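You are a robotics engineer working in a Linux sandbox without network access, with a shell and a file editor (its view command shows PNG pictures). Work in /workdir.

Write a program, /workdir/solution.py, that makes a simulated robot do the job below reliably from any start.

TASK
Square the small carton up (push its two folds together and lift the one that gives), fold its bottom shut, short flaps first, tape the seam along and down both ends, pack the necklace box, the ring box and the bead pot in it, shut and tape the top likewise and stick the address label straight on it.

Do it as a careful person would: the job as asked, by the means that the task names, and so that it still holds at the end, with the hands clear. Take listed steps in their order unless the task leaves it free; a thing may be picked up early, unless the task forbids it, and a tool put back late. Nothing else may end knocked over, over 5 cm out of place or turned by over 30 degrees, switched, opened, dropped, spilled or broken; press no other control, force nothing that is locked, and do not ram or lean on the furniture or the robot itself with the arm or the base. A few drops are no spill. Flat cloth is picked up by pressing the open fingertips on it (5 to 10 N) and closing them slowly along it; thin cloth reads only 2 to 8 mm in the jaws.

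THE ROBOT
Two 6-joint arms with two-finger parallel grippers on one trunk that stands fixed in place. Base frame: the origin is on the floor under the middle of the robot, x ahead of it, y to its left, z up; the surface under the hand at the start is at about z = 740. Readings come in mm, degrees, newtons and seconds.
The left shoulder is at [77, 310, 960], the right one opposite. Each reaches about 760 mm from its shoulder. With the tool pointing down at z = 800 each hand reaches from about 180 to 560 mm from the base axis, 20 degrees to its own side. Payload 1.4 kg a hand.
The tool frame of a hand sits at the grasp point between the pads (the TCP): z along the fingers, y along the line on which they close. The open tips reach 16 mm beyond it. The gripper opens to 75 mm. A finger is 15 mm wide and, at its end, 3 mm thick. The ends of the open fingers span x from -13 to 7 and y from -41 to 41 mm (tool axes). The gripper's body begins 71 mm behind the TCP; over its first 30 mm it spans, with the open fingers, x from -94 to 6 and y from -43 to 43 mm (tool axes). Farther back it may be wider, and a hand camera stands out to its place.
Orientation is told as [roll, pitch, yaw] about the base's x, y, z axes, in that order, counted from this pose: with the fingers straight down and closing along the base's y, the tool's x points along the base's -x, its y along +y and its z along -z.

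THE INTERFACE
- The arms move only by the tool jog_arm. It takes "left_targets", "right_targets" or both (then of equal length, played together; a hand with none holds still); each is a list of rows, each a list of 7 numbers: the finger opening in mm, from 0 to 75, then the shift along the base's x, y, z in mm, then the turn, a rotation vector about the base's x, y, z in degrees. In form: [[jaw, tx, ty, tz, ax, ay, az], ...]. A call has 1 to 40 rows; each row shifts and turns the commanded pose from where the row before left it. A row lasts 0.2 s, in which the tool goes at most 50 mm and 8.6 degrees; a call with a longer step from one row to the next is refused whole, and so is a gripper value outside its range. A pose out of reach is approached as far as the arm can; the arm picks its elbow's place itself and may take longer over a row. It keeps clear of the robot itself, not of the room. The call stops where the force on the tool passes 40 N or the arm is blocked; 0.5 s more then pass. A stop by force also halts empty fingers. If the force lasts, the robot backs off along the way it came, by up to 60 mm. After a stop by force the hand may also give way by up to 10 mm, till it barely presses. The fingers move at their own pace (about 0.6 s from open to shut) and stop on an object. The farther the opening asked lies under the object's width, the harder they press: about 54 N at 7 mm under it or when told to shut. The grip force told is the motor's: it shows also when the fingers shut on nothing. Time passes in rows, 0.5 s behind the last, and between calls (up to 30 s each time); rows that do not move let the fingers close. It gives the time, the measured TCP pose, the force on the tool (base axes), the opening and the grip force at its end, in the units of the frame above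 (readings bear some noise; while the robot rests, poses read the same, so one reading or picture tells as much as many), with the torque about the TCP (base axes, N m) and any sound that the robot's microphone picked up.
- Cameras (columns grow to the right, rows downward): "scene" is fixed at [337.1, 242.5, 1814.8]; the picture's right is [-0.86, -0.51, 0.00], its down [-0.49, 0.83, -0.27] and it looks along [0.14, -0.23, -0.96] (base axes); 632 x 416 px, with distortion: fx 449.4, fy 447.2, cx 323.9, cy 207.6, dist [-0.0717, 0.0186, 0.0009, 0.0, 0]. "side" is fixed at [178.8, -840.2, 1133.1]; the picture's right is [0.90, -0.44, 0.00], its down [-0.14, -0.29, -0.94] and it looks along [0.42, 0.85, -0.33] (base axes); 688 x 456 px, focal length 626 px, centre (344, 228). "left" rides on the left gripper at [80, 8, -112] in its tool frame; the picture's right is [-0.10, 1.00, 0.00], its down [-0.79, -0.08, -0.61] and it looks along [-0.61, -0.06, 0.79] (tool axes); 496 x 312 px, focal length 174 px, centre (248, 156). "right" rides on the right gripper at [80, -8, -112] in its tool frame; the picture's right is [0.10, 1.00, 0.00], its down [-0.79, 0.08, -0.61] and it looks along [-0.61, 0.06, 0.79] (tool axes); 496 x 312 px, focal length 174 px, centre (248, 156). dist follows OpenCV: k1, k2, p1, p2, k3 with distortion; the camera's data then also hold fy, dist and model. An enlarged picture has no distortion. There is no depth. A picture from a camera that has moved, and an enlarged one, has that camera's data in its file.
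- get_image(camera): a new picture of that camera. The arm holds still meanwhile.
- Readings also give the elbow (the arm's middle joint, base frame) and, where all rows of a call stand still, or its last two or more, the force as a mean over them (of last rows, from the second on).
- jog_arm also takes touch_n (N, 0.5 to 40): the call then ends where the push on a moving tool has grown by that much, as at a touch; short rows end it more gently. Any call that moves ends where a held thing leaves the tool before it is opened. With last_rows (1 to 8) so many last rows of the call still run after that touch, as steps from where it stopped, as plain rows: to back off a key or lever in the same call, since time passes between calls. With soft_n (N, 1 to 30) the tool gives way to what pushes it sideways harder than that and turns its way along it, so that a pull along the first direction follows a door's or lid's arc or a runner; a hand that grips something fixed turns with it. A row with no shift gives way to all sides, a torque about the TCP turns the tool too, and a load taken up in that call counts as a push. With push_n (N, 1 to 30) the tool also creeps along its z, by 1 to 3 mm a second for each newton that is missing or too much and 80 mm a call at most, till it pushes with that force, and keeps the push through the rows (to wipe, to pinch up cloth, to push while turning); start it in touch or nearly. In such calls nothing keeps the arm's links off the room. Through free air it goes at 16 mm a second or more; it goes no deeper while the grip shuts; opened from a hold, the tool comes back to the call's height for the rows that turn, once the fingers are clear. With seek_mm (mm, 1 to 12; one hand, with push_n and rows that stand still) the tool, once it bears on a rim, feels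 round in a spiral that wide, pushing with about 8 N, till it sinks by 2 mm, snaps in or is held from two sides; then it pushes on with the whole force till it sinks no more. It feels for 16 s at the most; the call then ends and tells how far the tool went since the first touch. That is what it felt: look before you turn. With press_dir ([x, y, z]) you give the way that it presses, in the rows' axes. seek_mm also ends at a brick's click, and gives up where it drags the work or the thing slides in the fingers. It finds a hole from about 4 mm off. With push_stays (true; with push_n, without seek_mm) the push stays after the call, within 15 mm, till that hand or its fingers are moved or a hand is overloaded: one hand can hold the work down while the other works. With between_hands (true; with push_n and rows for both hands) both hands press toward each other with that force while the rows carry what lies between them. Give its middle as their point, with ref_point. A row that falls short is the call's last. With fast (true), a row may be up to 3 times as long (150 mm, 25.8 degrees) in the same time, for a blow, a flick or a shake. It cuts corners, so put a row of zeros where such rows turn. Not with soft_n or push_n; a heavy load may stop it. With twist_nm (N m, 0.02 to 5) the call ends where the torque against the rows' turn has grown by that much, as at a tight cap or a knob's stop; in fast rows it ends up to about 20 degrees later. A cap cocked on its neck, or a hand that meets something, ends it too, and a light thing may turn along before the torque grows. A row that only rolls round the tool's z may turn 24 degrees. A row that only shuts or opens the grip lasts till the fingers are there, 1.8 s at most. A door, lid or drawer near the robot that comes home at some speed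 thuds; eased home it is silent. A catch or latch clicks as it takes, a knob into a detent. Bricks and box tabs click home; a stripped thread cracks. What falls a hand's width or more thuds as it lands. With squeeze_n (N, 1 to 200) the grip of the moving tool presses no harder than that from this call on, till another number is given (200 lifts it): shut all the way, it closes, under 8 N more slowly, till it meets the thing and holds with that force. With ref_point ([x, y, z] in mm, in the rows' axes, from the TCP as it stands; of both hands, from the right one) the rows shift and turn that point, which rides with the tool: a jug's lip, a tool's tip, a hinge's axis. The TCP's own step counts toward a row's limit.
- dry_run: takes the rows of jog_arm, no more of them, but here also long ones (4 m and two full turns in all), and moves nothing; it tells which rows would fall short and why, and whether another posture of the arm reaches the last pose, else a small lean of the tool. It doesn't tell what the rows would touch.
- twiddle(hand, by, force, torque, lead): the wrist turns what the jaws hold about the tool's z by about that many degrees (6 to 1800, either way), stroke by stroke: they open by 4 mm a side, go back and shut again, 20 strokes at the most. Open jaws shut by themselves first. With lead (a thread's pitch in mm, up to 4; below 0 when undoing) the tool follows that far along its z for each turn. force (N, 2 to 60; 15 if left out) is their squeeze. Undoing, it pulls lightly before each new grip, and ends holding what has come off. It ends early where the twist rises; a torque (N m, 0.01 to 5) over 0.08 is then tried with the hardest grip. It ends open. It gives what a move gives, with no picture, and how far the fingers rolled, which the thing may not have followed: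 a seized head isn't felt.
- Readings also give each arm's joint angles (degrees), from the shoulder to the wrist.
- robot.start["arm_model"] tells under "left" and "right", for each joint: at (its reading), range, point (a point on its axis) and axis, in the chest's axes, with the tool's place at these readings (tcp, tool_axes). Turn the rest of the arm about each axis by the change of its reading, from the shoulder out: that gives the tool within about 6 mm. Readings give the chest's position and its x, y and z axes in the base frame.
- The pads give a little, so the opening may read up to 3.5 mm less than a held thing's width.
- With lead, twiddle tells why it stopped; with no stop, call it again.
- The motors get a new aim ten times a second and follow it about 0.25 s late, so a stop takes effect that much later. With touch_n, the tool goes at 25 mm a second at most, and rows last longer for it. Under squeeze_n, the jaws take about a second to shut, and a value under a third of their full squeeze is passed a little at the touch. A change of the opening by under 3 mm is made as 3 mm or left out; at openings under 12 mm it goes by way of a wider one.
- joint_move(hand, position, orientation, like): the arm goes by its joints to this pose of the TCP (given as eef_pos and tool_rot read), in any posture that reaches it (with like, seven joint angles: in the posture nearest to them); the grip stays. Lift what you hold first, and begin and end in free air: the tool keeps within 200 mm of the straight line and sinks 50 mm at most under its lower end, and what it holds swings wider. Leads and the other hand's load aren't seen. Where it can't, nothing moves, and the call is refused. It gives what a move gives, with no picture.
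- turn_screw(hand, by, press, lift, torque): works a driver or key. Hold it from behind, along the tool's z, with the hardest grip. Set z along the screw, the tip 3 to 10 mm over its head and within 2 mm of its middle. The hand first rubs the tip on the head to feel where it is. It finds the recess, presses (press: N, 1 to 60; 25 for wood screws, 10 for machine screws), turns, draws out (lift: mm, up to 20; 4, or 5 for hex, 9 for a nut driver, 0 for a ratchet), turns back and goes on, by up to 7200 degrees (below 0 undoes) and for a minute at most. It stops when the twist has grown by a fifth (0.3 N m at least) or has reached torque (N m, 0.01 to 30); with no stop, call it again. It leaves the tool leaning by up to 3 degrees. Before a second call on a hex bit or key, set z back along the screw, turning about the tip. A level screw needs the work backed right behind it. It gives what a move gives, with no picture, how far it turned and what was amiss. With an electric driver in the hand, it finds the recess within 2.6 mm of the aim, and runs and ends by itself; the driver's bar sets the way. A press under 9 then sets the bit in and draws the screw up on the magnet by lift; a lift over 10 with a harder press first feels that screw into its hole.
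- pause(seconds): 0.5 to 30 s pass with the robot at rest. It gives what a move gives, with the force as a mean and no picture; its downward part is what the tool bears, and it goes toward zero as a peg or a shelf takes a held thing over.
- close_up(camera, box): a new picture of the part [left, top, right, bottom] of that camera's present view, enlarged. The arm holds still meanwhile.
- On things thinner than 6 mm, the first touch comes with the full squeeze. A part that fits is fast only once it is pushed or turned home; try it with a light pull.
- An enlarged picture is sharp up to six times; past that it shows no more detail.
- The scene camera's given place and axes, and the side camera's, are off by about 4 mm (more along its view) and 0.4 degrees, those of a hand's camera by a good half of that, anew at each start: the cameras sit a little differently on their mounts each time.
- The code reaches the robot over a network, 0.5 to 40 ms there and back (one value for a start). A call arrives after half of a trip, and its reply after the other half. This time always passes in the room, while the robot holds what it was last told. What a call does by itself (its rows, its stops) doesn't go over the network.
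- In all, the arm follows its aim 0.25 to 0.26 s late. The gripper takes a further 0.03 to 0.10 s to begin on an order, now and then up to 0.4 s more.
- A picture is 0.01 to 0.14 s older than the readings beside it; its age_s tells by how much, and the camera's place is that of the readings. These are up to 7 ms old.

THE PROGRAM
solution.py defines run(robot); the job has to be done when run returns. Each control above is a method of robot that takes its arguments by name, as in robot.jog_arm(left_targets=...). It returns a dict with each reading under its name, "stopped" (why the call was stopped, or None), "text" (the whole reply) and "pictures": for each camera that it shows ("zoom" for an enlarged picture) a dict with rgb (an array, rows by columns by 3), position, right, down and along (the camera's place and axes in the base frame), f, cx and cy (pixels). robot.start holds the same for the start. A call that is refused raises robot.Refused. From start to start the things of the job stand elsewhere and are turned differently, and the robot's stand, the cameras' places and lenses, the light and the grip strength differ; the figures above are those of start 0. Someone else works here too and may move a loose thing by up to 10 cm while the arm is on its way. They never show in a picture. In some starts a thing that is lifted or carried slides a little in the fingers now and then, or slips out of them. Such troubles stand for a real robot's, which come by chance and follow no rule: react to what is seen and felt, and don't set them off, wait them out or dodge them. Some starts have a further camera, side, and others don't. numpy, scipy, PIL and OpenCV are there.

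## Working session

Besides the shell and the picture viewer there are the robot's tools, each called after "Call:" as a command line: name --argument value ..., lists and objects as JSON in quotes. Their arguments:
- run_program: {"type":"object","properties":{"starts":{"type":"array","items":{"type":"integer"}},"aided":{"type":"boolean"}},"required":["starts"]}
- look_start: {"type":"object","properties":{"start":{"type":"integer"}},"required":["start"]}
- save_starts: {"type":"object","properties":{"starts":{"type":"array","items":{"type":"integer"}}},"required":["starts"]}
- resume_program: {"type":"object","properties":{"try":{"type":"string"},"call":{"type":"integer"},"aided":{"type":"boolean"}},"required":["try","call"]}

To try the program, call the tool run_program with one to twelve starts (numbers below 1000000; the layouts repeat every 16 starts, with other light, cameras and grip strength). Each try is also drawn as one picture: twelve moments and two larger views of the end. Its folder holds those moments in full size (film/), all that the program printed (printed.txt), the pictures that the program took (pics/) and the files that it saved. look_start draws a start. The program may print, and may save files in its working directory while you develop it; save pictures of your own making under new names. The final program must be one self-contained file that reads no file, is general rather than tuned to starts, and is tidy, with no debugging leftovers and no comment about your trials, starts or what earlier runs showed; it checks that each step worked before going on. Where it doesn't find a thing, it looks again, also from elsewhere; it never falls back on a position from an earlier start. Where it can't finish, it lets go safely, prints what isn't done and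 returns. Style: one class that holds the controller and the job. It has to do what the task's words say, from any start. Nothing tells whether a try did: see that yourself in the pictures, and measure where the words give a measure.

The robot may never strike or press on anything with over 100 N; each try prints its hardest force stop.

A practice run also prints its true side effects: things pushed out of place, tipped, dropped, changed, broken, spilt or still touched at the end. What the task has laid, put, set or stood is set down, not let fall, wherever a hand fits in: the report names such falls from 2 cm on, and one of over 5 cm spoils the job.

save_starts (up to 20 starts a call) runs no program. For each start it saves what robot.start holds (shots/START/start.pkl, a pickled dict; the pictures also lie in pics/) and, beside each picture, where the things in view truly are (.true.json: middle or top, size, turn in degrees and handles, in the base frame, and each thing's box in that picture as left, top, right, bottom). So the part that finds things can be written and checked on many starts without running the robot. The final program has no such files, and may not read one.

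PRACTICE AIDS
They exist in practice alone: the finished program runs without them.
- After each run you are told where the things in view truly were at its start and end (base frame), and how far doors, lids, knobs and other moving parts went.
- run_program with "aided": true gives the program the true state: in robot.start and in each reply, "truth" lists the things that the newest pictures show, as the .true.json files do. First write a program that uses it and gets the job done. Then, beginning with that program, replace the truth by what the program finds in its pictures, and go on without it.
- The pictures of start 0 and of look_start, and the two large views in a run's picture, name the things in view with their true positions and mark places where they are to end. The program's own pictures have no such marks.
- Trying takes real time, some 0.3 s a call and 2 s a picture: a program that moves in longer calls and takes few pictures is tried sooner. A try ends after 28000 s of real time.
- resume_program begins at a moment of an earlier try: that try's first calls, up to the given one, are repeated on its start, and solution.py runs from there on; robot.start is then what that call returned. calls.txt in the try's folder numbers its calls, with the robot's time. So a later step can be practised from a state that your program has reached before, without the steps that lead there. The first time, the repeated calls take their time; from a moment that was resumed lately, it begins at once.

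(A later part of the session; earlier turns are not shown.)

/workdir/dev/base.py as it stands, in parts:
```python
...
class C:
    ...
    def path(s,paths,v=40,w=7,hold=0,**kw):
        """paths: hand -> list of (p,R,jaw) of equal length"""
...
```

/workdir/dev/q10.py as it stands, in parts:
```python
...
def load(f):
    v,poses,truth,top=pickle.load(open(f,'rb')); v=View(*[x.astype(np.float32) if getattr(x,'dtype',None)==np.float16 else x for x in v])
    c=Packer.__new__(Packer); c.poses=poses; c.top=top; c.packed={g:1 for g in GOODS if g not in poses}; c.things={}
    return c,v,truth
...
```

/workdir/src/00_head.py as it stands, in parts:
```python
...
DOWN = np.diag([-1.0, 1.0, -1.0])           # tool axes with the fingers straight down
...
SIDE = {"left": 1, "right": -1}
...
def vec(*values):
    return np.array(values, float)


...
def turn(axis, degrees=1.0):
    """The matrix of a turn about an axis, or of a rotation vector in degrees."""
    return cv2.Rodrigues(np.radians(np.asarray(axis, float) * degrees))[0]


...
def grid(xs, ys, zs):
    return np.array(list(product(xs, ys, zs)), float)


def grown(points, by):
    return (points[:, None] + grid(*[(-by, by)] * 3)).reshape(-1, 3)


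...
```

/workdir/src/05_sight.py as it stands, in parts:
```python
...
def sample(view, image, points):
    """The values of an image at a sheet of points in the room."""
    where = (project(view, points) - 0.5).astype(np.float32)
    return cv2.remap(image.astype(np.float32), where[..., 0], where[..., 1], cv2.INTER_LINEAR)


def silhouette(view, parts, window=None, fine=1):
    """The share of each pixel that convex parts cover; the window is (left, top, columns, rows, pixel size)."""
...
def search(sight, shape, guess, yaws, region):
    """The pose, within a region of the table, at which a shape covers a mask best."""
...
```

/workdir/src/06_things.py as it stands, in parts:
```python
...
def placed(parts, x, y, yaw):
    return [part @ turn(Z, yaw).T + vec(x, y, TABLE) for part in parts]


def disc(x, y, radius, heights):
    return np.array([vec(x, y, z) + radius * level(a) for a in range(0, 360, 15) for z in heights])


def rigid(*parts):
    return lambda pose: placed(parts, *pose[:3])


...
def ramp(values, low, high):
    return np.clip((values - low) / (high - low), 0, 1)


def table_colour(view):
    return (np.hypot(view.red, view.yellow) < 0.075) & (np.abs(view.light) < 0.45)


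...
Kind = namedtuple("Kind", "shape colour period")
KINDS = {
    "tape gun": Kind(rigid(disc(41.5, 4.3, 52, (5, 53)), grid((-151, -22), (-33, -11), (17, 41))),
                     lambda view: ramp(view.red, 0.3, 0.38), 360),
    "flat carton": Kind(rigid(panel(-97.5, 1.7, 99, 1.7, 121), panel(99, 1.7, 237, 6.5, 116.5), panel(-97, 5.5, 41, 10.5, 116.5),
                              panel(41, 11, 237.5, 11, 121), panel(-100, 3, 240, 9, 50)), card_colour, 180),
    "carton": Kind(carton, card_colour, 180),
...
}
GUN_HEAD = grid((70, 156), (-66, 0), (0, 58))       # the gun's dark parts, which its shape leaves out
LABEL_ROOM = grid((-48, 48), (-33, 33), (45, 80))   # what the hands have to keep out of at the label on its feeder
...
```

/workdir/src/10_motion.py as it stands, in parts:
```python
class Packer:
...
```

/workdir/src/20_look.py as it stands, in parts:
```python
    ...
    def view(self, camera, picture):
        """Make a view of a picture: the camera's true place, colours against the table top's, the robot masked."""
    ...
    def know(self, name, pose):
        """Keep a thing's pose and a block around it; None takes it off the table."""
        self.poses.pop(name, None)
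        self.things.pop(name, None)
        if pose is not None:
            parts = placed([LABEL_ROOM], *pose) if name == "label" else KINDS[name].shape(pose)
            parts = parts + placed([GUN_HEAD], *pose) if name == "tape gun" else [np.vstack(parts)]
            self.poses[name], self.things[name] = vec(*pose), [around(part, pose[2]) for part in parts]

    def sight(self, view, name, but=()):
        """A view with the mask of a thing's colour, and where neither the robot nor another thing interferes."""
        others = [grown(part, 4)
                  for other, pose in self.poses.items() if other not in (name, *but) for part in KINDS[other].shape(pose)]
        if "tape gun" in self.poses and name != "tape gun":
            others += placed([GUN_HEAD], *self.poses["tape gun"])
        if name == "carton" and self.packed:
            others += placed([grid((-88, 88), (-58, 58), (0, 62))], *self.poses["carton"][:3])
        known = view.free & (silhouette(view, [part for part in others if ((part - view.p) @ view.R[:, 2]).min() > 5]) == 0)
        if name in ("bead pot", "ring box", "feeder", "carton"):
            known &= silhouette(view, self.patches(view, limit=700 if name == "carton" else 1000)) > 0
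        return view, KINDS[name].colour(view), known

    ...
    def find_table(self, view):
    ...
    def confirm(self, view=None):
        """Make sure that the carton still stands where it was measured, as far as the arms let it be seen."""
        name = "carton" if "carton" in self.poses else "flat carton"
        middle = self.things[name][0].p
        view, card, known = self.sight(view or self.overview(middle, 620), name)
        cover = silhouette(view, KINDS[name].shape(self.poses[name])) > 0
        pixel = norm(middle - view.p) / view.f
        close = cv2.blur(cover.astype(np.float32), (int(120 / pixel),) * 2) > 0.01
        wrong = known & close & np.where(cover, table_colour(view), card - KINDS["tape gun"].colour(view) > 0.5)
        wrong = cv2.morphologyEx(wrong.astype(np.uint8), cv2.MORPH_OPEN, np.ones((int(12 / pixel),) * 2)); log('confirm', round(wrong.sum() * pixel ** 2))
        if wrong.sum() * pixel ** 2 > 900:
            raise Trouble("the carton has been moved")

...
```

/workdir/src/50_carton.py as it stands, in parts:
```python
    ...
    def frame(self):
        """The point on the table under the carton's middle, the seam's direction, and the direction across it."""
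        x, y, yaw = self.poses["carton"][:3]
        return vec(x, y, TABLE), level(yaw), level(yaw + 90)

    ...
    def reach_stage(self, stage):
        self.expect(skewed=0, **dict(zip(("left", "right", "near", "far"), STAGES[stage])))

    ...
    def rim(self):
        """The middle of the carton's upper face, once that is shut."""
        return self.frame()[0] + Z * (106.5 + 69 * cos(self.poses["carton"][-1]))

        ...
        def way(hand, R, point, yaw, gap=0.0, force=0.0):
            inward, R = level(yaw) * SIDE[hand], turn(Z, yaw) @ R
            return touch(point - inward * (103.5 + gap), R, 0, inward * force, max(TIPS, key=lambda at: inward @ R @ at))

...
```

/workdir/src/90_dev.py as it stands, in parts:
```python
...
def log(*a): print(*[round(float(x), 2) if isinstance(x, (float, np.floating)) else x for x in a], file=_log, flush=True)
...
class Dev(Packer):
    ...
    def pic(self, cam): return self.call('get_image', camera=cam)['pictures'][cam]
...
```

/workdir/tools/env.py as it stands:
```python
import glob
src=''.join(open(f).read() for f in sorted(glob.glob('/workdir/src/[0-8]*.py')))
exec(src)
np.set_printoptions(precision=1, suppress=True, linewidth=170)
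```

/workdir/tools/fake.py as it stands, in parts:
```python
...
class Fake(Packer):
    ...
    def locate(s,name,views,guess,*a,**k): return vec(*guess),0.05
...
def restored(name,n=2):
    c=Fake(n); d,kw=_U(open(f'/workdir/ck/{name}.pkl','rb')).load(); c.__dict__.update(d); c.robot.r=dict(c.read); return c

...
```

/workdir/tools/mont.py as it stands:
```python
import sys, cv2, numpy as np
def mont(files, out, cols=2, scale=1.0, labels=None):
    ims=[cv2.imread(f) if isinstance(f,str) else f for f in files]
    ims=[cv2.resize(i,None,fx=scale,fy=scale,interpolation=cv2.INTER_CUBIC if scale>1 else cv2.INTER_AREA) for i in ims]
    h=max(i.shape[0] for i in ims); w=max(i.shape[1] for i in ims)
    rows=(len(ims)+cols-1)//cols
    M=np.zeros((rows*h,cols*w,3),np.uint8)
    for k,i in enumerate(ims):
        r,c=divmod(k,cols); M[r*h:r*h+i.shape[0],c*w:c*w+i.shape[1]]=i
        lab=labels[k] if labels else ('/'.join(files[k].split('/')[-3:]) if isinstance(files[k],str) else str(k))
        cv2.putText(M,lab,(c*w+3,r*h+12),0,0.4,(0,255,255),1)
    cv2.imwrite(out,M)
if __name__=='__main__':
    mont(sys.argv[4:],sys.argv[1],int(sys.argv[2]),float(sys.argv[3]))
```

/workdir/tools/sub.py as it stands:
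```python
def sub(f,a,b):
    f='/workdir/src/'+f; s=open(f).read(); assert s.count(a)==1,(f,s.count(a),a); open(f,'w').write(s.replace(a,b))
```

View /workdir/runs/103_start43/film.png

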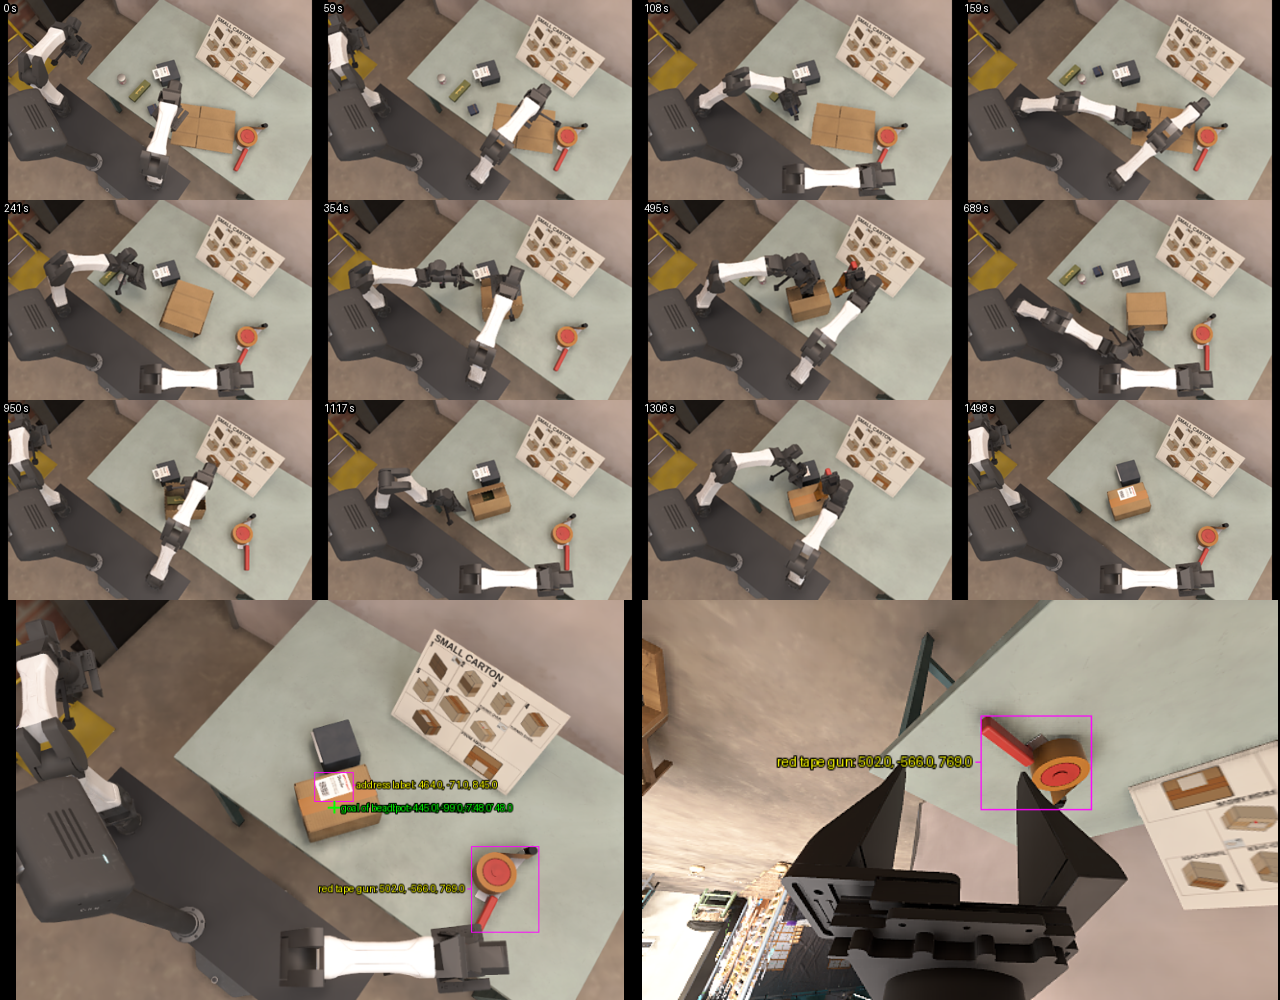

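```bash
cd /workdir && for s in 43 47 32; do ls runs/103_start$s/pics | grep png | awk -F_ '$1>230 && $1<250 || $1>505&&$1<522' | tr '\n' ' '; echo; done; grep 't#' runs/103_start43/log.txt | head -34 | cut -c1-120
```

```text
236_zoom.png 507_zoom.png 515_zoom.png 516_zoom.png 518_right.png 520_right.png 
231_right.png 240_zoom.png 
238_zoom.png 
      t#202 [135. -46.  92.] -0.9 [138.7   2.3 -43.6] F [-1.7 -0.8 -1. ]
      t#203 [122. -46.  92.] -1.5 [125.4   1.3 -45.1] F [-1.5 -0.5  0. ]
      t#204 [115.5 -46.   92. ] -1.7 [123.4   0.6 -43.3] F [-1.7 -0.1 -0.4]
      t#205 [115.5 -46.   92.   -5. ] -1.8 [118.6   0.4 -43.1] F [-6.6 -0.1 -1.3]
      t#206 [115.5 -18.   90.   -5.   -1. ] -2.9 [118.3   2.6 -15. ] F [-5.8 -0.  -0.2]
      t#207 [118.3  -9.   88.   -4.5  -1. ] -2.7 [65.9 -0.5  2.6] F [-2.8 -1.  -3.5]
      t#208 [65.9 12.  88.  -1.   4. ] 2.6 [48.1 -6.4  2.7] F [-0.6 -0.1 -2.6]
      t#209 [60. 12. 88. -1.  8.] 4.9 [43.6 -5.7  1.3] F [-1.7 -0.2 -8. ]
      t#212 [30. 12. 79. -1.  9.] 6.1 [17.3 -3.   2.6] F [-1.6 -0.6 -8.6]
      t#213 [ 0. 12. 70. -1.  9.] 6.1 [-8.6  0.   3.7] F [-0.7 -0.4 -8.7]
      t#214 [-30.  12.  59.  -1.   9.] 4.3 [-37.8   4.3   5.4] F [-2.4 -1.2 -8.5]
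      t#215 [-55.  12.  50.  -1.   9.] 3.1 [-62.2   3.    6.7] F [-1.2 -0.1 -8.1]
      t#216 [-74.  12.  36.  -1.   7.] 0.4 [-81.7   6.8   9.6] F [-0.8 -0.3 -7.3]
      t#217 [-82.  12.  36.  -1.   6.] -1.7 [-89.6   5.2  10.1] F [-0.9 -0.1 -6.1]
      t#218 [-87.  12.  36.  -1.   6.] -0.4 [-106.3   -3.1  -18. ] F [ 0.5 -0.3 -1.1]
      t#219 [-115.5  -12.    36.     1.5    1. ] 2.3 [-105.5   -5.9  -11.8] F [ 0.2 -1.  -0.1]
      t#220 [-115.5  -14.    36.     6.5    1. ] 5.0 [-101.1   -6.7  -10.8] F [ 2.8  0.4 -0.2]
      t#221 [-115.5  -29.    38.     6.5    1. ] 6.6 [-100.8   -3.8  -20.2] F [ 4.  -0.  -1.2]
      t#222 [-115.5  -44.    42.     6.5    1. ] 6.9 [-100.8   -0.8  -38.8] F [ 5.9 -0.3 -0.6]
      t#223 [-115.5  -44.    55.     5.     1. ] 6.3 [-102.7    1.5  -42.4] F [ 3.6 -0.2 -0.4]
      t#224 [-115.5  -44.    55. ] 2.7 [-117.     8.9  -42. ] F [-0.3  0.  -1.8]
      t#225 [-145.  -44.   55.] 0.5 [-144.5    5.6  -40.6] F [-0.1  0.6  0.1]
      t#479 [135. -46.  92.] -0.4 [139.    0.9 -44.1] F [-0.7 -0.7 -0.8]
      t#480 [122. -46.  92.] -1.0 [125.4   1.6 -44.9] F [-0.9 -0.1  0.1]
      t#481 [115.5 -46.   92. ] -1.6 [121.2   1.5 -43. ] F [-2.1 -1.5 -0.9]
      t#482 [115.5 -46.   92.   -5. ] -1.8 [116.9   0.3 -43.8] F [-5.6  0.3 -0.4]
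      t#483 [115.5 -18.   90.   -5.   -1. ] -1.7 [116.8  -0.2 -14.4] F [-6.5  0.2  0.7]
      t#484 [116.8  -9.   88.   -4.5  -1. ] -3.9 [68.9  5.5  3.3] F [-1.5  0.3 -2.2]
      t#485 [68.9 12.  88.  -1.   4. ] 2.3 [51.  -5.6  3.2] F [-1.5 -0.6 -2.7]
      t#486 [60. 12. 88. -1.  8.] 5.4 [44.2 -8.   1.9] F [-2.5 -0.7 -6.8]
      t#489 [30. 12. 79. -1.  9.] 7.2 [18.8 -4.4  2.4] F [-1.5  0.6 -9.1]
      t#490 [ 0. 12. 70. -1.  9.] 6.6 [-8.3  1.4  3.7] F [-1.6 -1.1 -8.8]
      t#491 [-30.  12.  59.  -1.   9.] 5.8 [-35.    2.    4.4] F [-1.9 -0.5 -9.1]
      t#492 [-55.  12.  50.  -1.   9.] 4.8 [-61.1   2.4   5.1] F [ -0.3   0.6 -10.1]
```

```bash
cd /workdir && ls runs/103_start43/pics | grep png | tr '\n' ' ' | cut -c1-1500; echo; grep -n "zoom\|close_up" runs/103_start43/calls.txt | sed -n 1,200p | awk '{print $1,$2,$3}' | tr '\n' ';' | cut -c1-1500
```

```text
000_left.png 000_right.png 000_scene.png 000_side.png 004_zoom.png 005_zoom.png 008_left.png 010_left.png 012_left.png 015_left.png 017_left.png 020_left.png 022_left.png 025_zoom.png 028_right.png 030_right.png 033_right.png 035_right.png 038_right.png 040_right.png 043_right.png 045_zoom.png 046_zoom.png 049_zoom.png 052_left.png 070_left.png 086_zoom.png 090_zoom.png 099_zoom.png 100_zoom.png 104_zoom.png 112_zoom.png 113_zoom.png 117_zoom.png 131_zoom.png 132_zoom.png 135_zoom.png 144_zoom.png 145_zoom.png 148_zoom.png 155_zoom.png 156_zoom.png 160_zoom.png 167_zoom.png 168_zoom.png 172_zoom.png 184_zoom.png 185_zoom.png 188_zoom.png 198_zoom.png 199_zoom.png 203_zoom.png 211_zoom.png 212_zoom.png 214_right.png 227_right.png 236_zoom.png 273_zoom.png 274_zoom.png 277_left.png 280_right.png 282_zoom.png 283_zoom.png 287_zoom.png 294_zoom.png 295_zoom.png 299_zoom.png 306_zoom.png 307_zoom.png 310_zoom.png 318_zoom.png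 319_zoom.png 321_left.png 339_right.png 349_zoom.png 355_right.png 357_zoom.png 358_zoom.png 360_left.png 378_right.png 390_zoom.png 391_zoom.png 393_right.png 395_zoom.png 398_right.png 407_zoom.png 413_right.png 415_zoom.png 416_zoom.png 418_left.png 435_right.png 444_zoom.png 451_right.png 453_zoom.png 454_zoom.png 457_zoom.png 463_zoom.png 464_zoom.png 467_zoom.png 474_zoom.png 475_zoom.png 478_zoom.png 489_zoom.png 490_zoom.png 494_zoom.png 503_zoom.png 504_zoom.png 507_zoom.png 515_zoom.png 516_zoom.png 518_right.png 520_right.png 528_zoom.png 564_zoom.

3:3 5.5 s;4:4 7.2 s;20:20 39.6 s;36:36 85.0 s;37:37 91.3 s;39:39 92.4 s;70:70 144.5 s;73:73 154.6 s;80:80 174.1 s;81:81 174.6 s;84:84 185.0 s;91:91 204.2 s;92:92 204.7 s;95:95 214.1 s;107:107 245.8 s;108:108 246.8 s;110:110 258.1 s;118:118 275.0 s;119:119 276.7 s;122:122 287.5 s;128:128 309.2 s;129:129 310.6 s;132:132 320.5 s;138:138 343.0 s;139:139 344.2 s;142:142 354.2 s;153:153 379.8 s;154:154 381.1 s;157:157 388.1 s;166:166 407.2 s;167:167 408.2 s;170:170 427.2 s;177:177 448.5 s;178:178 449.2 s;200:200 495.2 s;235:235 574.7 s;236:236 575.2 s;243:243 598.2 s;244:244 598.7 s;247:247 617.4 s;254:254 636.4 s;255:255 636.7 s;258:258 653.9 s;265:265 674.6 s;266:266 675.6 s;268:268 689.1 s;276:276 705.9 s;277:277 707.1 s;305:305 765.1 s;313:313 779.7 s;314:314 780.5 s;345:345 838.8 s;346:346 839.3 s;350:350 846.9 s;361:361 868.4 s;369:369 884.5 s;370:370 885.0 s;397:397 940.7 s;405:405 955.3 s;406:406 956.0 s;409:409 965.9 s;415:415 987.4 s;416:416 988.7 s;419:419 998.1 s;425:425 1020.4 s;426:426 1021.6 s;429:429 1032.0 s;440:440 1058.6 s;441:441 1059.9 s;444:444 1067.2 s;453:453 1086.5 s;454:454 1087.3 s;457:457 1104.0 s;464:464 1123.0 s;465:465 1124.0 s;477:477 1150.3 s;512:512 1232.0 s;513:513 1232.5 s;522:522 1255.3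 s;523:523 1255.8 s;536:536 1283.3 s;574:574 1367.0 s;575:575 1367.6 s;582:582 1387.4 s;583:583 1387.9 s;584:584 1388.0 s;593:593 1407.3 s;621:621 1470.8 s;622:622 1472.5 s;623:623 1472.7 s;624:624 1474.1 s;639:639 1496.0 s;640:640 1497.7 s;
```

```bash
cd /workdir && sed -n 233,244p runs/103_start43/calls.txt | cut -c1-150; cat > tools/pics.py <<'E'
import sys,os,re
def table(run):
    calls=[int(l.split()[0]) for l in open(f'{run}/calls.txt') if re.search(r'get_image|close_up',l)]
    pics=sorted(f for f in os.listdir(f'{run}/pics') if f.endswith('png') and not f.startswith('000'))
    return list(zip(calls[-len(pics):],pics))
if __name__=='__main__':
    run,a,b=sys.argv[1],int(sys.argv[2]),int(sys.argv[3])
    print(' '.join(f'{run}/pics/{p}' for c,p in table(run) if a<=c<=b))
E
python3 tools/pics.py runs/103_start43 230 245; python3 tools/pics.py runs/103_start43 508 520
```

```text
233 571.2 s jog_arm
234 574.7 s jog_arm
235 574.7 s close_up
236 575.2 s close_up
237 580.6 s jog_arm
238 580.6 s get_image
239 585.8 s jog_arm
240 592.1 s jog_arm
241 592.2 s get_image
242 598.2 s jog_arm
243 598.2 s close_up
244 598.7 s close_up
runs/103_start43/pics/273_zoom.png runs/103_start43/pics/274_zoom.png runs/103_start43/pics/277_left.png runs/103_start43/pics/280_right.png runs/103_start43/pics/282_zoom.png runs/103_start43/pics/283_zoom.png
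runs/103_start43/pics/564_zoom.png runs/103_start43/pics/565_zoom.png runs/103_start43/pics/567_left.png runs/103_start43/pics/571_right.png
```

```bash
cd /workdir && python3 tools/mont.py /tmp/m.png 3 0.68 $(python3 tools/pics.py runs/103_start43 236 241) $(python3 tools/pics.py runs/103_start47 236 246 | tr ' ' '\n' | tail -3) $(python3 tools/pics.py runs/103_start32 236 245 | tr ' ' '\n' | tail -3)
```

```text
(no output)
```

View /tmp/m.png

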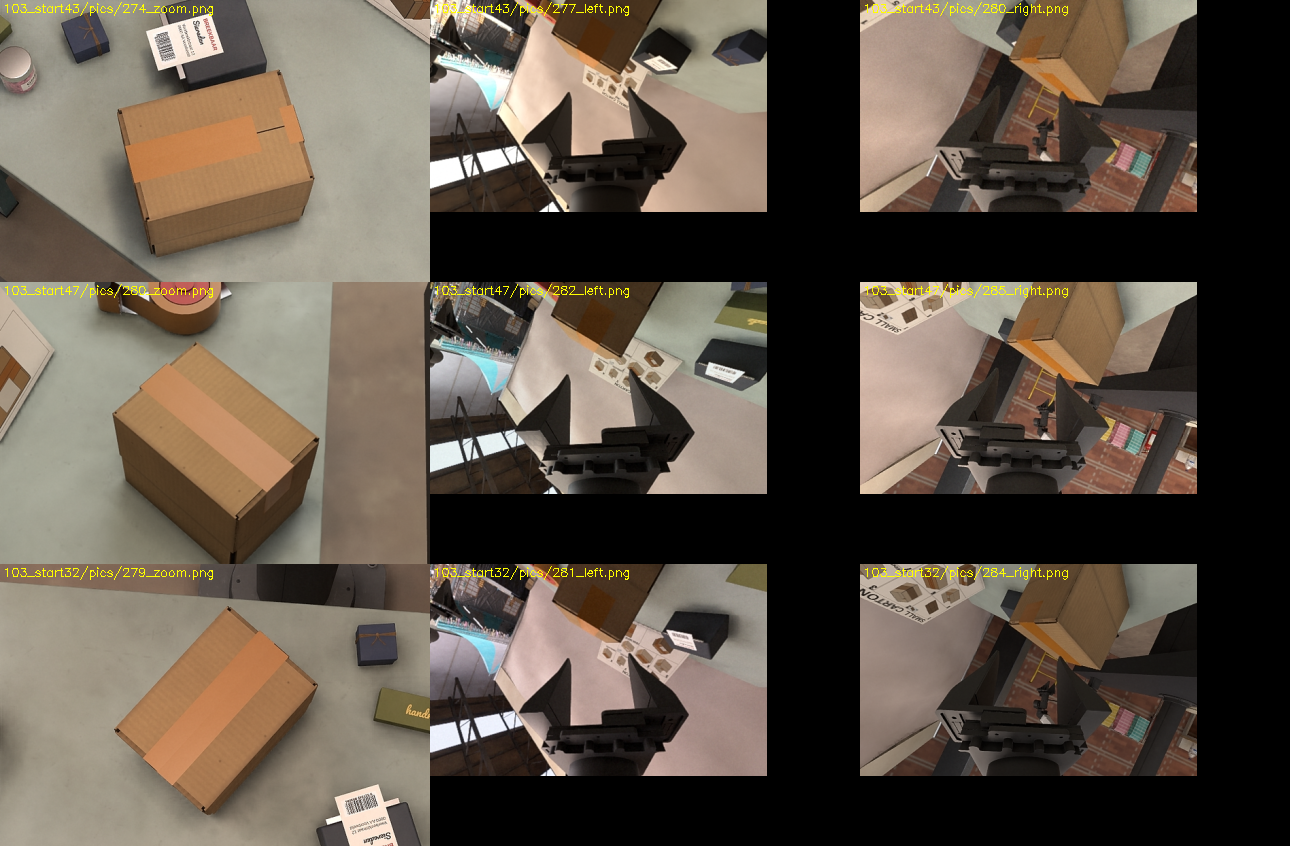

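```bash
cd /workdir && for r in runs/103_start*; do echo $r; grep 't#' $r/log.txt | python3 -c "
import sys,re
rows=[[float(x) for x in re.findall(r'-?\d+\.?\d*',l.split(' ',7)[-1] if 0 else l[l.index('['):])] for l in sys.stdin]
out=[];prev=None
for r in rows:
    step=r[:-7]; pos=r[-6:-3]
    if step[0]==135: out.append([])
    if step[1]==-18: out[-1].append(f'wall {pos[0]:.0f}')
    if prev and prev[-6]>100 and pos[0]<100: out[-1].append(f'over at {step[1]:.0f} (from up {prev[-4]:.0f}) to {pos[0]:.0f}')
    if step[0] in(60,0,-74): out[-1].append(f'top{step[2]:.0f} {pos[2]:.0f}')
    if step[:3]==[-115.5,-44,42]: out[-1].append(f'left {pos[0]:.0f}')
    prev=r
for o in out: print('  ',', '.join(o))
"; done; cat dev/q10.py | head -20
```

```text
runs/103_start30
   wall 117, over at 10 (from up 17) to 89, top88 15, top70 15, top36 14, left -111
runs/103_start32
   wall 117, over at -3 (from up 2) to 85, top88 6, top70 7, top36 11, left -104
   wall 118, over at -9 (from up -15) to 72, top88 2, top70 5, top36 10, left -102
   wall 120, over at -9 (from up -13) to 73, top88 1, top70 3, top36 9, left -98
   wall 118, over at -9 (from up -16) to 68, top88 2, top70 4, top36 10, left -100
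runs/103_start33
runs/103_start35
   wall 120, over at 14 (from up 17) to 92, top88 17, top70 17, top36 17, left -110
runs/103_start36
   wall 116, over at 14 (from up 16) to 86, top88 14, top70 14, top36 14, left -108
runs/103_start40
runs/103_start43
   wall 118, over at -9 (from up -15) to 66, top88 1, top70 4, top36 10, left -101
   wall 117, over at -9 (from up -14) to 69, top88 2, top70 4, top36 8, left -103
   wall 119, over at 2 (from up 8) to 92, top88 7, top70 10, top36 13, left -106
runs/103_start47
   wall 118, over at -3 (from up 6) to 72, top88 5, top70 7, top36 12, left -104
   wall 118, over at -9 (from up -15) to 74, top88 3, top70 5, top36 10, left -103
   wall 121, over at -3 (from up 3) to 85, top88 3, top70 5, top36 10, left -100
   wall 119, over at -3 (from up 1) to 84, top88 4, top70 6, top36 11, left -103
exec(open('/workdir/tools/env.py').read())
import pickle,glob,sys,time
log=lambda *a:None
def load(f):
    v,poses,truth,top=pickle.load(open(f,'rb')); v=View(*[x.astype(np.float32) if getattr(x,'dtype',None)==np.float16 else x for x in v])
    c=Packer.__new__(Packer); c.poses=poses; c.top=top; c.packed={g:1 for g in GOODS if g not in poses}; c.things={}
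    return c,v,truth
H={'open':(0,0,0,-4),'L':(73,0,0,-4),'R':(0,73,0,-4),'LR':(73,73,0,-4),'far':(85,85,0,36),'both':(86,86,39,36),'shut':(90,90,90,90)}
if __name__=='__main__':
  for f in sys.argv[1:]:
    c,v,T=load(f); p=c.poses['carton']; t=time.time(); out=[]
    g=lambda n:T.get('small carton '+n,{}).get('now'); e=' top flap' if p[9] else ' bottom flap'
    for k,h in H.items():
        q,m=c.locate('carton',[v],(*p[:3],0,p[4],*h,p[9]),0,(12,12,5,0,3,0,0,0,0,0)); out.append(f'{k} {m:.3f}')
    print(f[9:],[round(g(s+e)) for s in ('left','right','front','back')],*out,round(time.time()-t))
```

```bash
cd /workdir && for s in 32 35 43 36; do grep -n 'STEP.*tape the b' runs/103_start$s/log.txt | head -1; done; python3 tools/mont.py /tmp/m.png 3 0.85 $(python3 tools/pics.py runs/103_start32 180 205 | tr ' ' '\n' | grep right) $(python3 tools/pics.py runs/103_start35 230 255 | tr ' ' '\n' | grep right) $(python3 tools/pics.py runs/103_start43 178 200 | tr ' ' '\n' | grep right)
```

```text
28:STEP #166 426s slide the carton to where it can tape the bottom
36:STEP #216 548s slide the carton to where it can tape the bottom
26:STEP #167 407s slide the carton to where it can tape the bottom
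26:STEP #167 412s slide the carton to where it can tape the bottom
```

View /tmp/m.png

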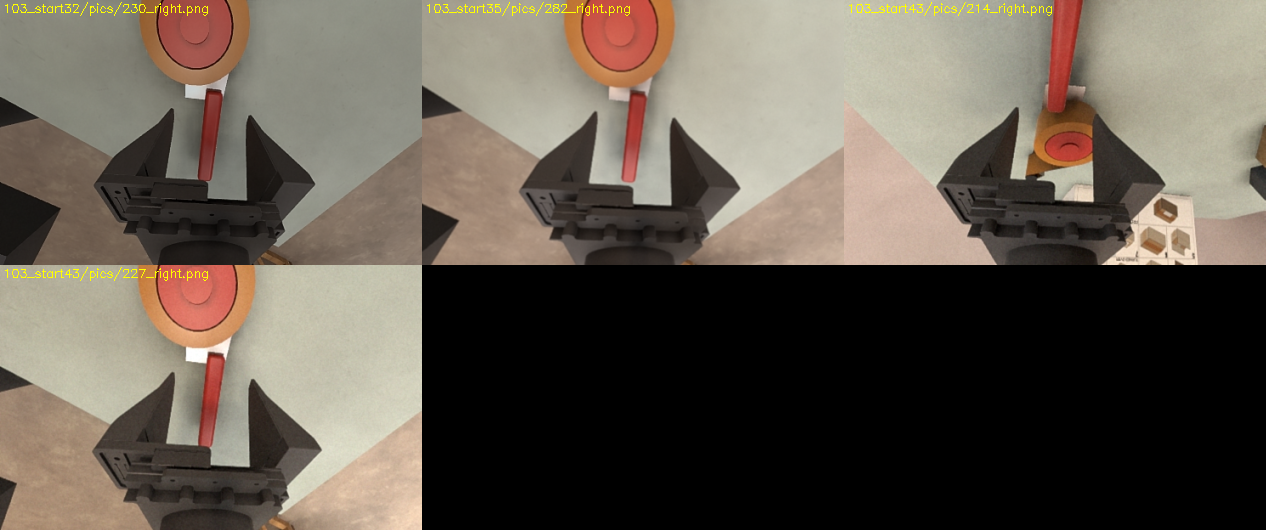

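```bash
cd /workdir && cat > dev/q17.py <<'E'
import cv2,numpy as np,sys
out=[]
for f in sys.argv[1:]:
    rgb=cv2.imread(f)[...,::-1]; c=np.log(cv2.GaussianBlur(rgb.astype(np.float32),(0,0),0.7)+6)
    red=c[...,0]-c[...,1]; yel=c[...,1]-c[...,2]
    t=np.s_[20:90,60:140]; red-=np.median(red[t]); yel-=np.median(yel[t])
    m=np.clip((red-0.3)/0.08,0,1)
    cut=np.s_[0:230,130:330]
    out.append(np.vstack([rgb[cut][...,::-1],np.dstack([m[cut]*255]*3),np.dstack([np.clip(red[cut]*400,0,255)]*3)]).astype(np.uint8))
cv2.imwrite('/tmp/m.png',np.hstack(out))
E
python3 dev/q17.py $(for a in "32 190 205" "35 240 255" "43 190 200" "47 188 205" "36 190 205" "30 190 205"; do set -- $a; python3 tools/pics.py runs/103_start$1 $2 $3 | tr ' ' '\n' | grep right | tail -1; done)
```

```text
(no output)
```

View /tmp/m.png

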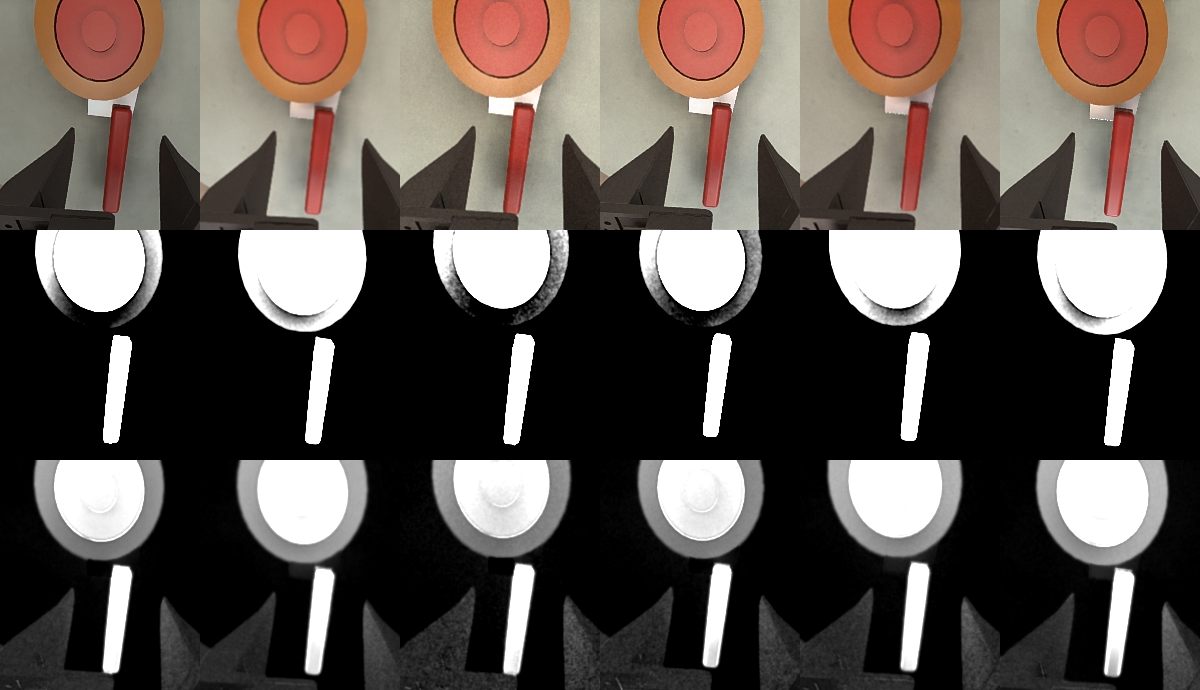

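```bash
cd /workdir && cat runs/103_start35/pics/282_right.json | cut -c1-400; cat > tools/hv.py <<'E'
exec(open('/workdir/tools/fake.py').read().split("fit=lambda")[0])
import sys,glob; sys.path.insert(0,'/workdir/tools'); from pics import table
def ck_before(run,call):
    r,s=run.split('/')[-1].split('_start'); ns=[int(f.split('_')[-1][:-4]) for f in glob.glob(f'/workdir/ck/{r}_{s}_*.pkl')]
    return f'{r}_{s}_{max(n for n in ns if n<=call)}'
def load_view(run,call):
    c=restored(ck_before(run,call)); f=f'{run}/pics/'+dict(table(run))[call]; cam=f.split('_')[-1][:-4]
    j=json.load(open(f[:-3]+'json')); pic={k:np.array(j[k]) for k in ('position','right','down','along')}
    pic.update(f=j.get('f',j.get('focal')),cx=j['cx'],cy=j['cy'],rgb=cv2.imread(f)[...,::-1])
    if cam in SIDE:
        s=SIDE[cam]; M=Rotation.from_matrix(np.column_stack([(-0.1*s,1,0),(-0.79,-0.08*s,-0.61),(-0.61,-0.06*s,0.79)])).as_matrix()
        R=np.column_stack([pic[k] for k in ('right','down','along')])@M.T; p=pic['position']-R@vec(80,8*s,-112)
        c.read[cam+'_eef_pos']=p; c.read[cam+'_tool_rot']=Rotation.from_matrix(R@DOWN.T).as_euler('xyz',degrees=True)
    return c,Packer.view(c,'scene' if cam=='zoom' else cam,pic)
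E
cat > dev/q18.py <<'E'
exec(open('/workdir/tools/hv.py').read())
old=KINDS['tape gun']
for s,a,b in ((35,240,255),(36,190,205),(30,190,205),(32,190,205),(43,190,200),(47,188,205)):
    run=f'/workdir/runs/103_start{s}'; call=[c for c,p in table(run) if a<=c<=b and 'right' in p][-1]
    c,v=load_view(run,call); g=c.poses['tape gun']; g=vec(g[0],g[1],35)
    KINDS['tape gun']=old; p0,m0=Packer.locate(c,'tape gun',[v],g,130,turns=30)
    col=lambda view:ramp(view.red-np.maximum(view.yellow,0),0.2,0.3)
    KINDS['tape gun']=Kind(lambda p:placed([disc(41.5+p[5],4.3+p[6],p[3],(p[4],)),grid((-151,-22),(-33,-11),(17,41))],*p[:3]),col,360)
    p1,m1=Packer.locate(c,'tape gun',[v],(*p0,36,55,0,0),0,spread=(12,12,6,3,0,0,0))
    p2,m2=Packer.locate(c,'tape gun',[v],(*p0,36,55,0,0),0,spread=(12,12,6,3,5,4,4))
    T=turn(Z,p0[2]); print(s,p0.round(1),round(m0,3),((p1[:3]-p0)@T).round(1),p1[3:].round(1),round(m1,3),((p2[:3]-p0)@T).round(1),p2[3:].round(1),round(m2,3))
E
python3 dev/q18.py
```

```text
{"position": [498.4, -501.9, 968.8], "right": [0.6649, -0.7464, -0.0318], "down": [-0.6997, -0.6371, 0.3233], "along": [-0.2615, -0.1926, -0.9457], "f": 173.8, "cx": 248.0, "cy": 156.0, "age_s": 0.129}Traceback (most recent call last):
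  File "/workdir/dev/q18.py", line 6, in <module>
    KINDS['tape gun']=old; p0,m0=Packer.locate(c,'tape gun',[v],g,130,turns=30)
                                 ~~~~~~~~~~~~~^^^^^^^^^^^^^^^^^^^^^^^^^^^^^^^^^
  File "<string>", line 743, in locate
  File "<string>", line 246, in search
TypeError: cannot unpack non-iterable NoneType object
```

```bash
cd /workdir && sed -i 's/    c=restored(ck_before(run,call));/    c=restored(ck_before(run,call)); c.__class__=Packer;/' tools/hv.py && python3 dev/q18.py
```

```text
35 [ 489.3 -488.5   34.9] 0.08 [1.8 0.1 0.1] [37.8 55.   0.   0. ] 0.021 [ 4.8 -0.8 -0.5] [37.5 55.9 -3.6  1.2] 0.012Traceback (most recent call last):
  File "/workdir/dev/q18.py", line 5, in <module>
    c,v=load_view(run,call); g=c.poses['tape gun']; g=vec(g[0],g[1],35)
        ~~~~~~~~~^^^^^^^^^^
  File "<string>", line 7, in load_view
  File "<string>", line 78, in restored
  File "<string>", line 31, in __init__
  File "<string>", line 698, in know
  File "/workdir/dev/q18.py", line 8, in <lambda>
    KINDS['tape gun']=Kind(lambda p:placed([disc(41.5+p[5],4.3+p[6],p[3],(p[4],)),grid((-151,-22),(-33,-11),(17,41))],*p[:3]),col,360)
                                                      ~^^^
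IndexError: tuple index out of range
```

```bash
cd /workdir && sed -i "s/^    c,v=load_view(run,call); /    KINDS['tape gun']=old; c,v=load_view(run,call); /" dev/q18.py && python3 dev/q18.py
```

```text
35 [ 489.3 -488.5   34.9] 0.08 [1.8 0.1 0.1] [37.8 55.   0.   0. ] 0.021 [ 4.8 -0.8 -0.5] [37.5 55.9 -3.6  1.2] 0.012
36 [ 475.9 -486.    34.9] 0.089 [ 1.8 -0.  -0. ] [37.9 55.   0.   0. ] 0.028 [ 4.3 -1.  -0.7] [37.8 55.2 -2.9  1.5] 0.024
30 [ 432.7 -607.    19.4] 0.078 [1.8 0.2 0.1] [37.8 55.   0.   0. ] 0.024 [ 4.5 -0.4 -0.2] [37.1 58.1 -3.6  0.6] 0.021
32 [ 460.6 -491.8   30.9] 0.179 [-11.9  -0.8  -0.5] [38. 55.  0.  0.] 0.027 [-10.1  -1.6  -1. ] [37.5 57.  -2.6  1. ] 0.025
43 [ 510.3 -546.1   30.8] 0.211 [-14.3  -2.2  -1.5] [38.7 55.   0.   0. ] 0.032 [-14.   -3.6  -2.3] [38.5 55.5 -0.7  2.1] 0.026
47 [ 488.4 -435.4   35.1] 0.181 [-10.8  -1.1  -0.7] [37.1 55.   0.   0. ] 0.03 [-6.5 -1.5 -0.9] [36.9 55.6 -4.9  0.5] 0.016
```

```bash
cd /workdir && cat > /tmp/e1.py <<'E'
exec(open('/workdir/tools/sub.py').read())
sub('06_things.py','''    "tape gun": Kind(rigid(disc(41.5, 4.3, 52, (5, 53)), grid((-151, -22), (-33, -11), (17, 41))),
                     lambda view: ramp(view.red, 0.3, 0.38), 360),''','''    "tape gun": Kind(rigid(disc(38.5, 5.3, 37.7, (56,)), grid((-151, -22), (-33, -11), (17, 41))),
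                     lambda view: ramp(view.red - np.maximum(view.yellow, 0), 0.2, 0.3), 360),''')
sub('06_things.py','''GUN_HEAD = grid((70, 156), (-66, 0), (0, 58))       # the gun's dark parts, which its shape leaves out''',
'''GUN_REST = disc(39, 5, 53, (5, 56)), grid((70, 156), (-66, 0), (0, 58))     # the gun's roll and head: its shape is what is red''')
sub('20_look.py','''parts = parts + placed([GUN_HEAD], *pose) if name == "tape gun" else [np.vstack(parts)]''','''parts = parts[1:] + placed(GUN_REST, *pose) if name == "tape gun" else [np.vstack(parts)]''')
sub('20_look.py','''others += placed([GUN_HEAD], *self.poses["tape gun"])''','''others += [grown(part, 4) for part in placed(GUN_REST, *self.poses["tape gun"])]''')
sub('20_look.py','''        wrong = known & close & np.where(cover, table_colour(view), card - KINDS["tape gun"].colour(view) > 0.5)
''','''        loads = [grown(self.way[hand].p + load @ self.way[hand].R.T, 10) for hand, load in self.held.items() if len(load)]
        wrong = known & close & (silhouette(view, loads) == 0) & np.where(cover, table_colour(view), card > 0.5)
''')
E
python3 /tmp/e1.py; cat > dev/q19.py <<'E'
exec(open('/workdir/tools/hv.py').read())
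for s,a,b in ((35,285,300),(36,236,250),(30,236,250),(32,236,246),(43,234,241),(47,236,246)):
    run=f'/workdir/runs/103_start{s}'; T=table(run)
    c,v=load_view(run,T[0][0]+0) if 0 else (None,None)
    k=[i for i,(n,p) in enumerate(T) if a<=n<=b and 'left' in p][0]; call=T[k-1][0]
    c,v=load_view(run,call); c.reach_stage(5); 
    for h in SIDE: pass
    middle,seam,across=c.rim(),*c.frame()[1:]; line=middle+seam*np.arange(-96,97,16)[:,None]
    print(s)
    for name,ch in (('red',v.red),('yel',v.yellow),('light',v.light)):
        tone=sample(v,ch,line[:,None]+across*vec(-56,-48,-8,0,8,48,56)[:,None]); print('  ',name,((np.median(tone[:,2:5],axis=1)-np.median(tone[:,(0,1,5,6)],axis=1))*100).round().astype(int))
    c,v=load_view(run,T[0][0]); c.find_table(v); c.poses={}; print('   gun',Packer.locate(c,'tape gun',[v],(500,-100,0),1500))
E
python3 dev/q19.py
```

```text
35
   red [17 17 16 15 14 14 13 12 12 11 11 11 13]
   yel [33 31 25 27 23 20 18 16 16 13 15 16 18]
   light [ 0 -8 -7 -4 -3 -2 -1  1  0  1  2  3  5]
   gun (array([ 501. , -505.2,    5.4]), np.float32(0.040062737))
36
   red [14 14 14 16 15 17 18 18 17 19 19 19 20]
   yel [16 16 17 17 22 25 26 30 30 32 34 35 34]
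   light [ 37  -4  -6  -8  -7  -7 -10 -11 -10 -13 -13 -13 -15]
   gun (array([ 425.4, -677.2,    8.7]), 1.0)
30
   red [12 11 10  9  9 10 10  9 11 12 13 14 16]
   yel [20 15 13 11 10 11  9 12 15 15 17 20 23]
   light [17  3  5  5  8  7  6  5  0 -1 -2 -4 -4]
   gun (array([ 437.9, -615.4,    5.3]), np.float32(0.044012297))
32
   red [12  9 10  9  9  9  8  9  8  7  6  6  5]
   yel [ 9  6  5  5  5  4  4  2  2  1  0 -1  0]
   light [ 2  4  3  4  4  6  6  5  5  7 10 11 20]
   gun (array([ 458.7, -515. ,    5.4]), np.float32(0.040077563))
43
   red [14 12 12 12 12 11 12 12 11 10 -2 -2 11]
   yel [18 14 12 11 11 11 10  9  8  8  1  0 10]
   light [ 0 -1 -2  0  0  2  0 -1  0  0  5  4  2]
   gun (array([ 502.4, -571.7,    5.8]), np.float32(0.21374531))
47
   red [ 1  4  4  4  4  4  5  6  6  7  7  8 10]
   yel [-12  -9  -9  -9  -8  -8  -6  -6  -4  -4  -1   0   3]
   light [51 14 13 13 11 13 10 10  6  5  3  5  1]
   gun (array([ 493.6, -459.5,    5.7]), np.float32(0.049801655))
```

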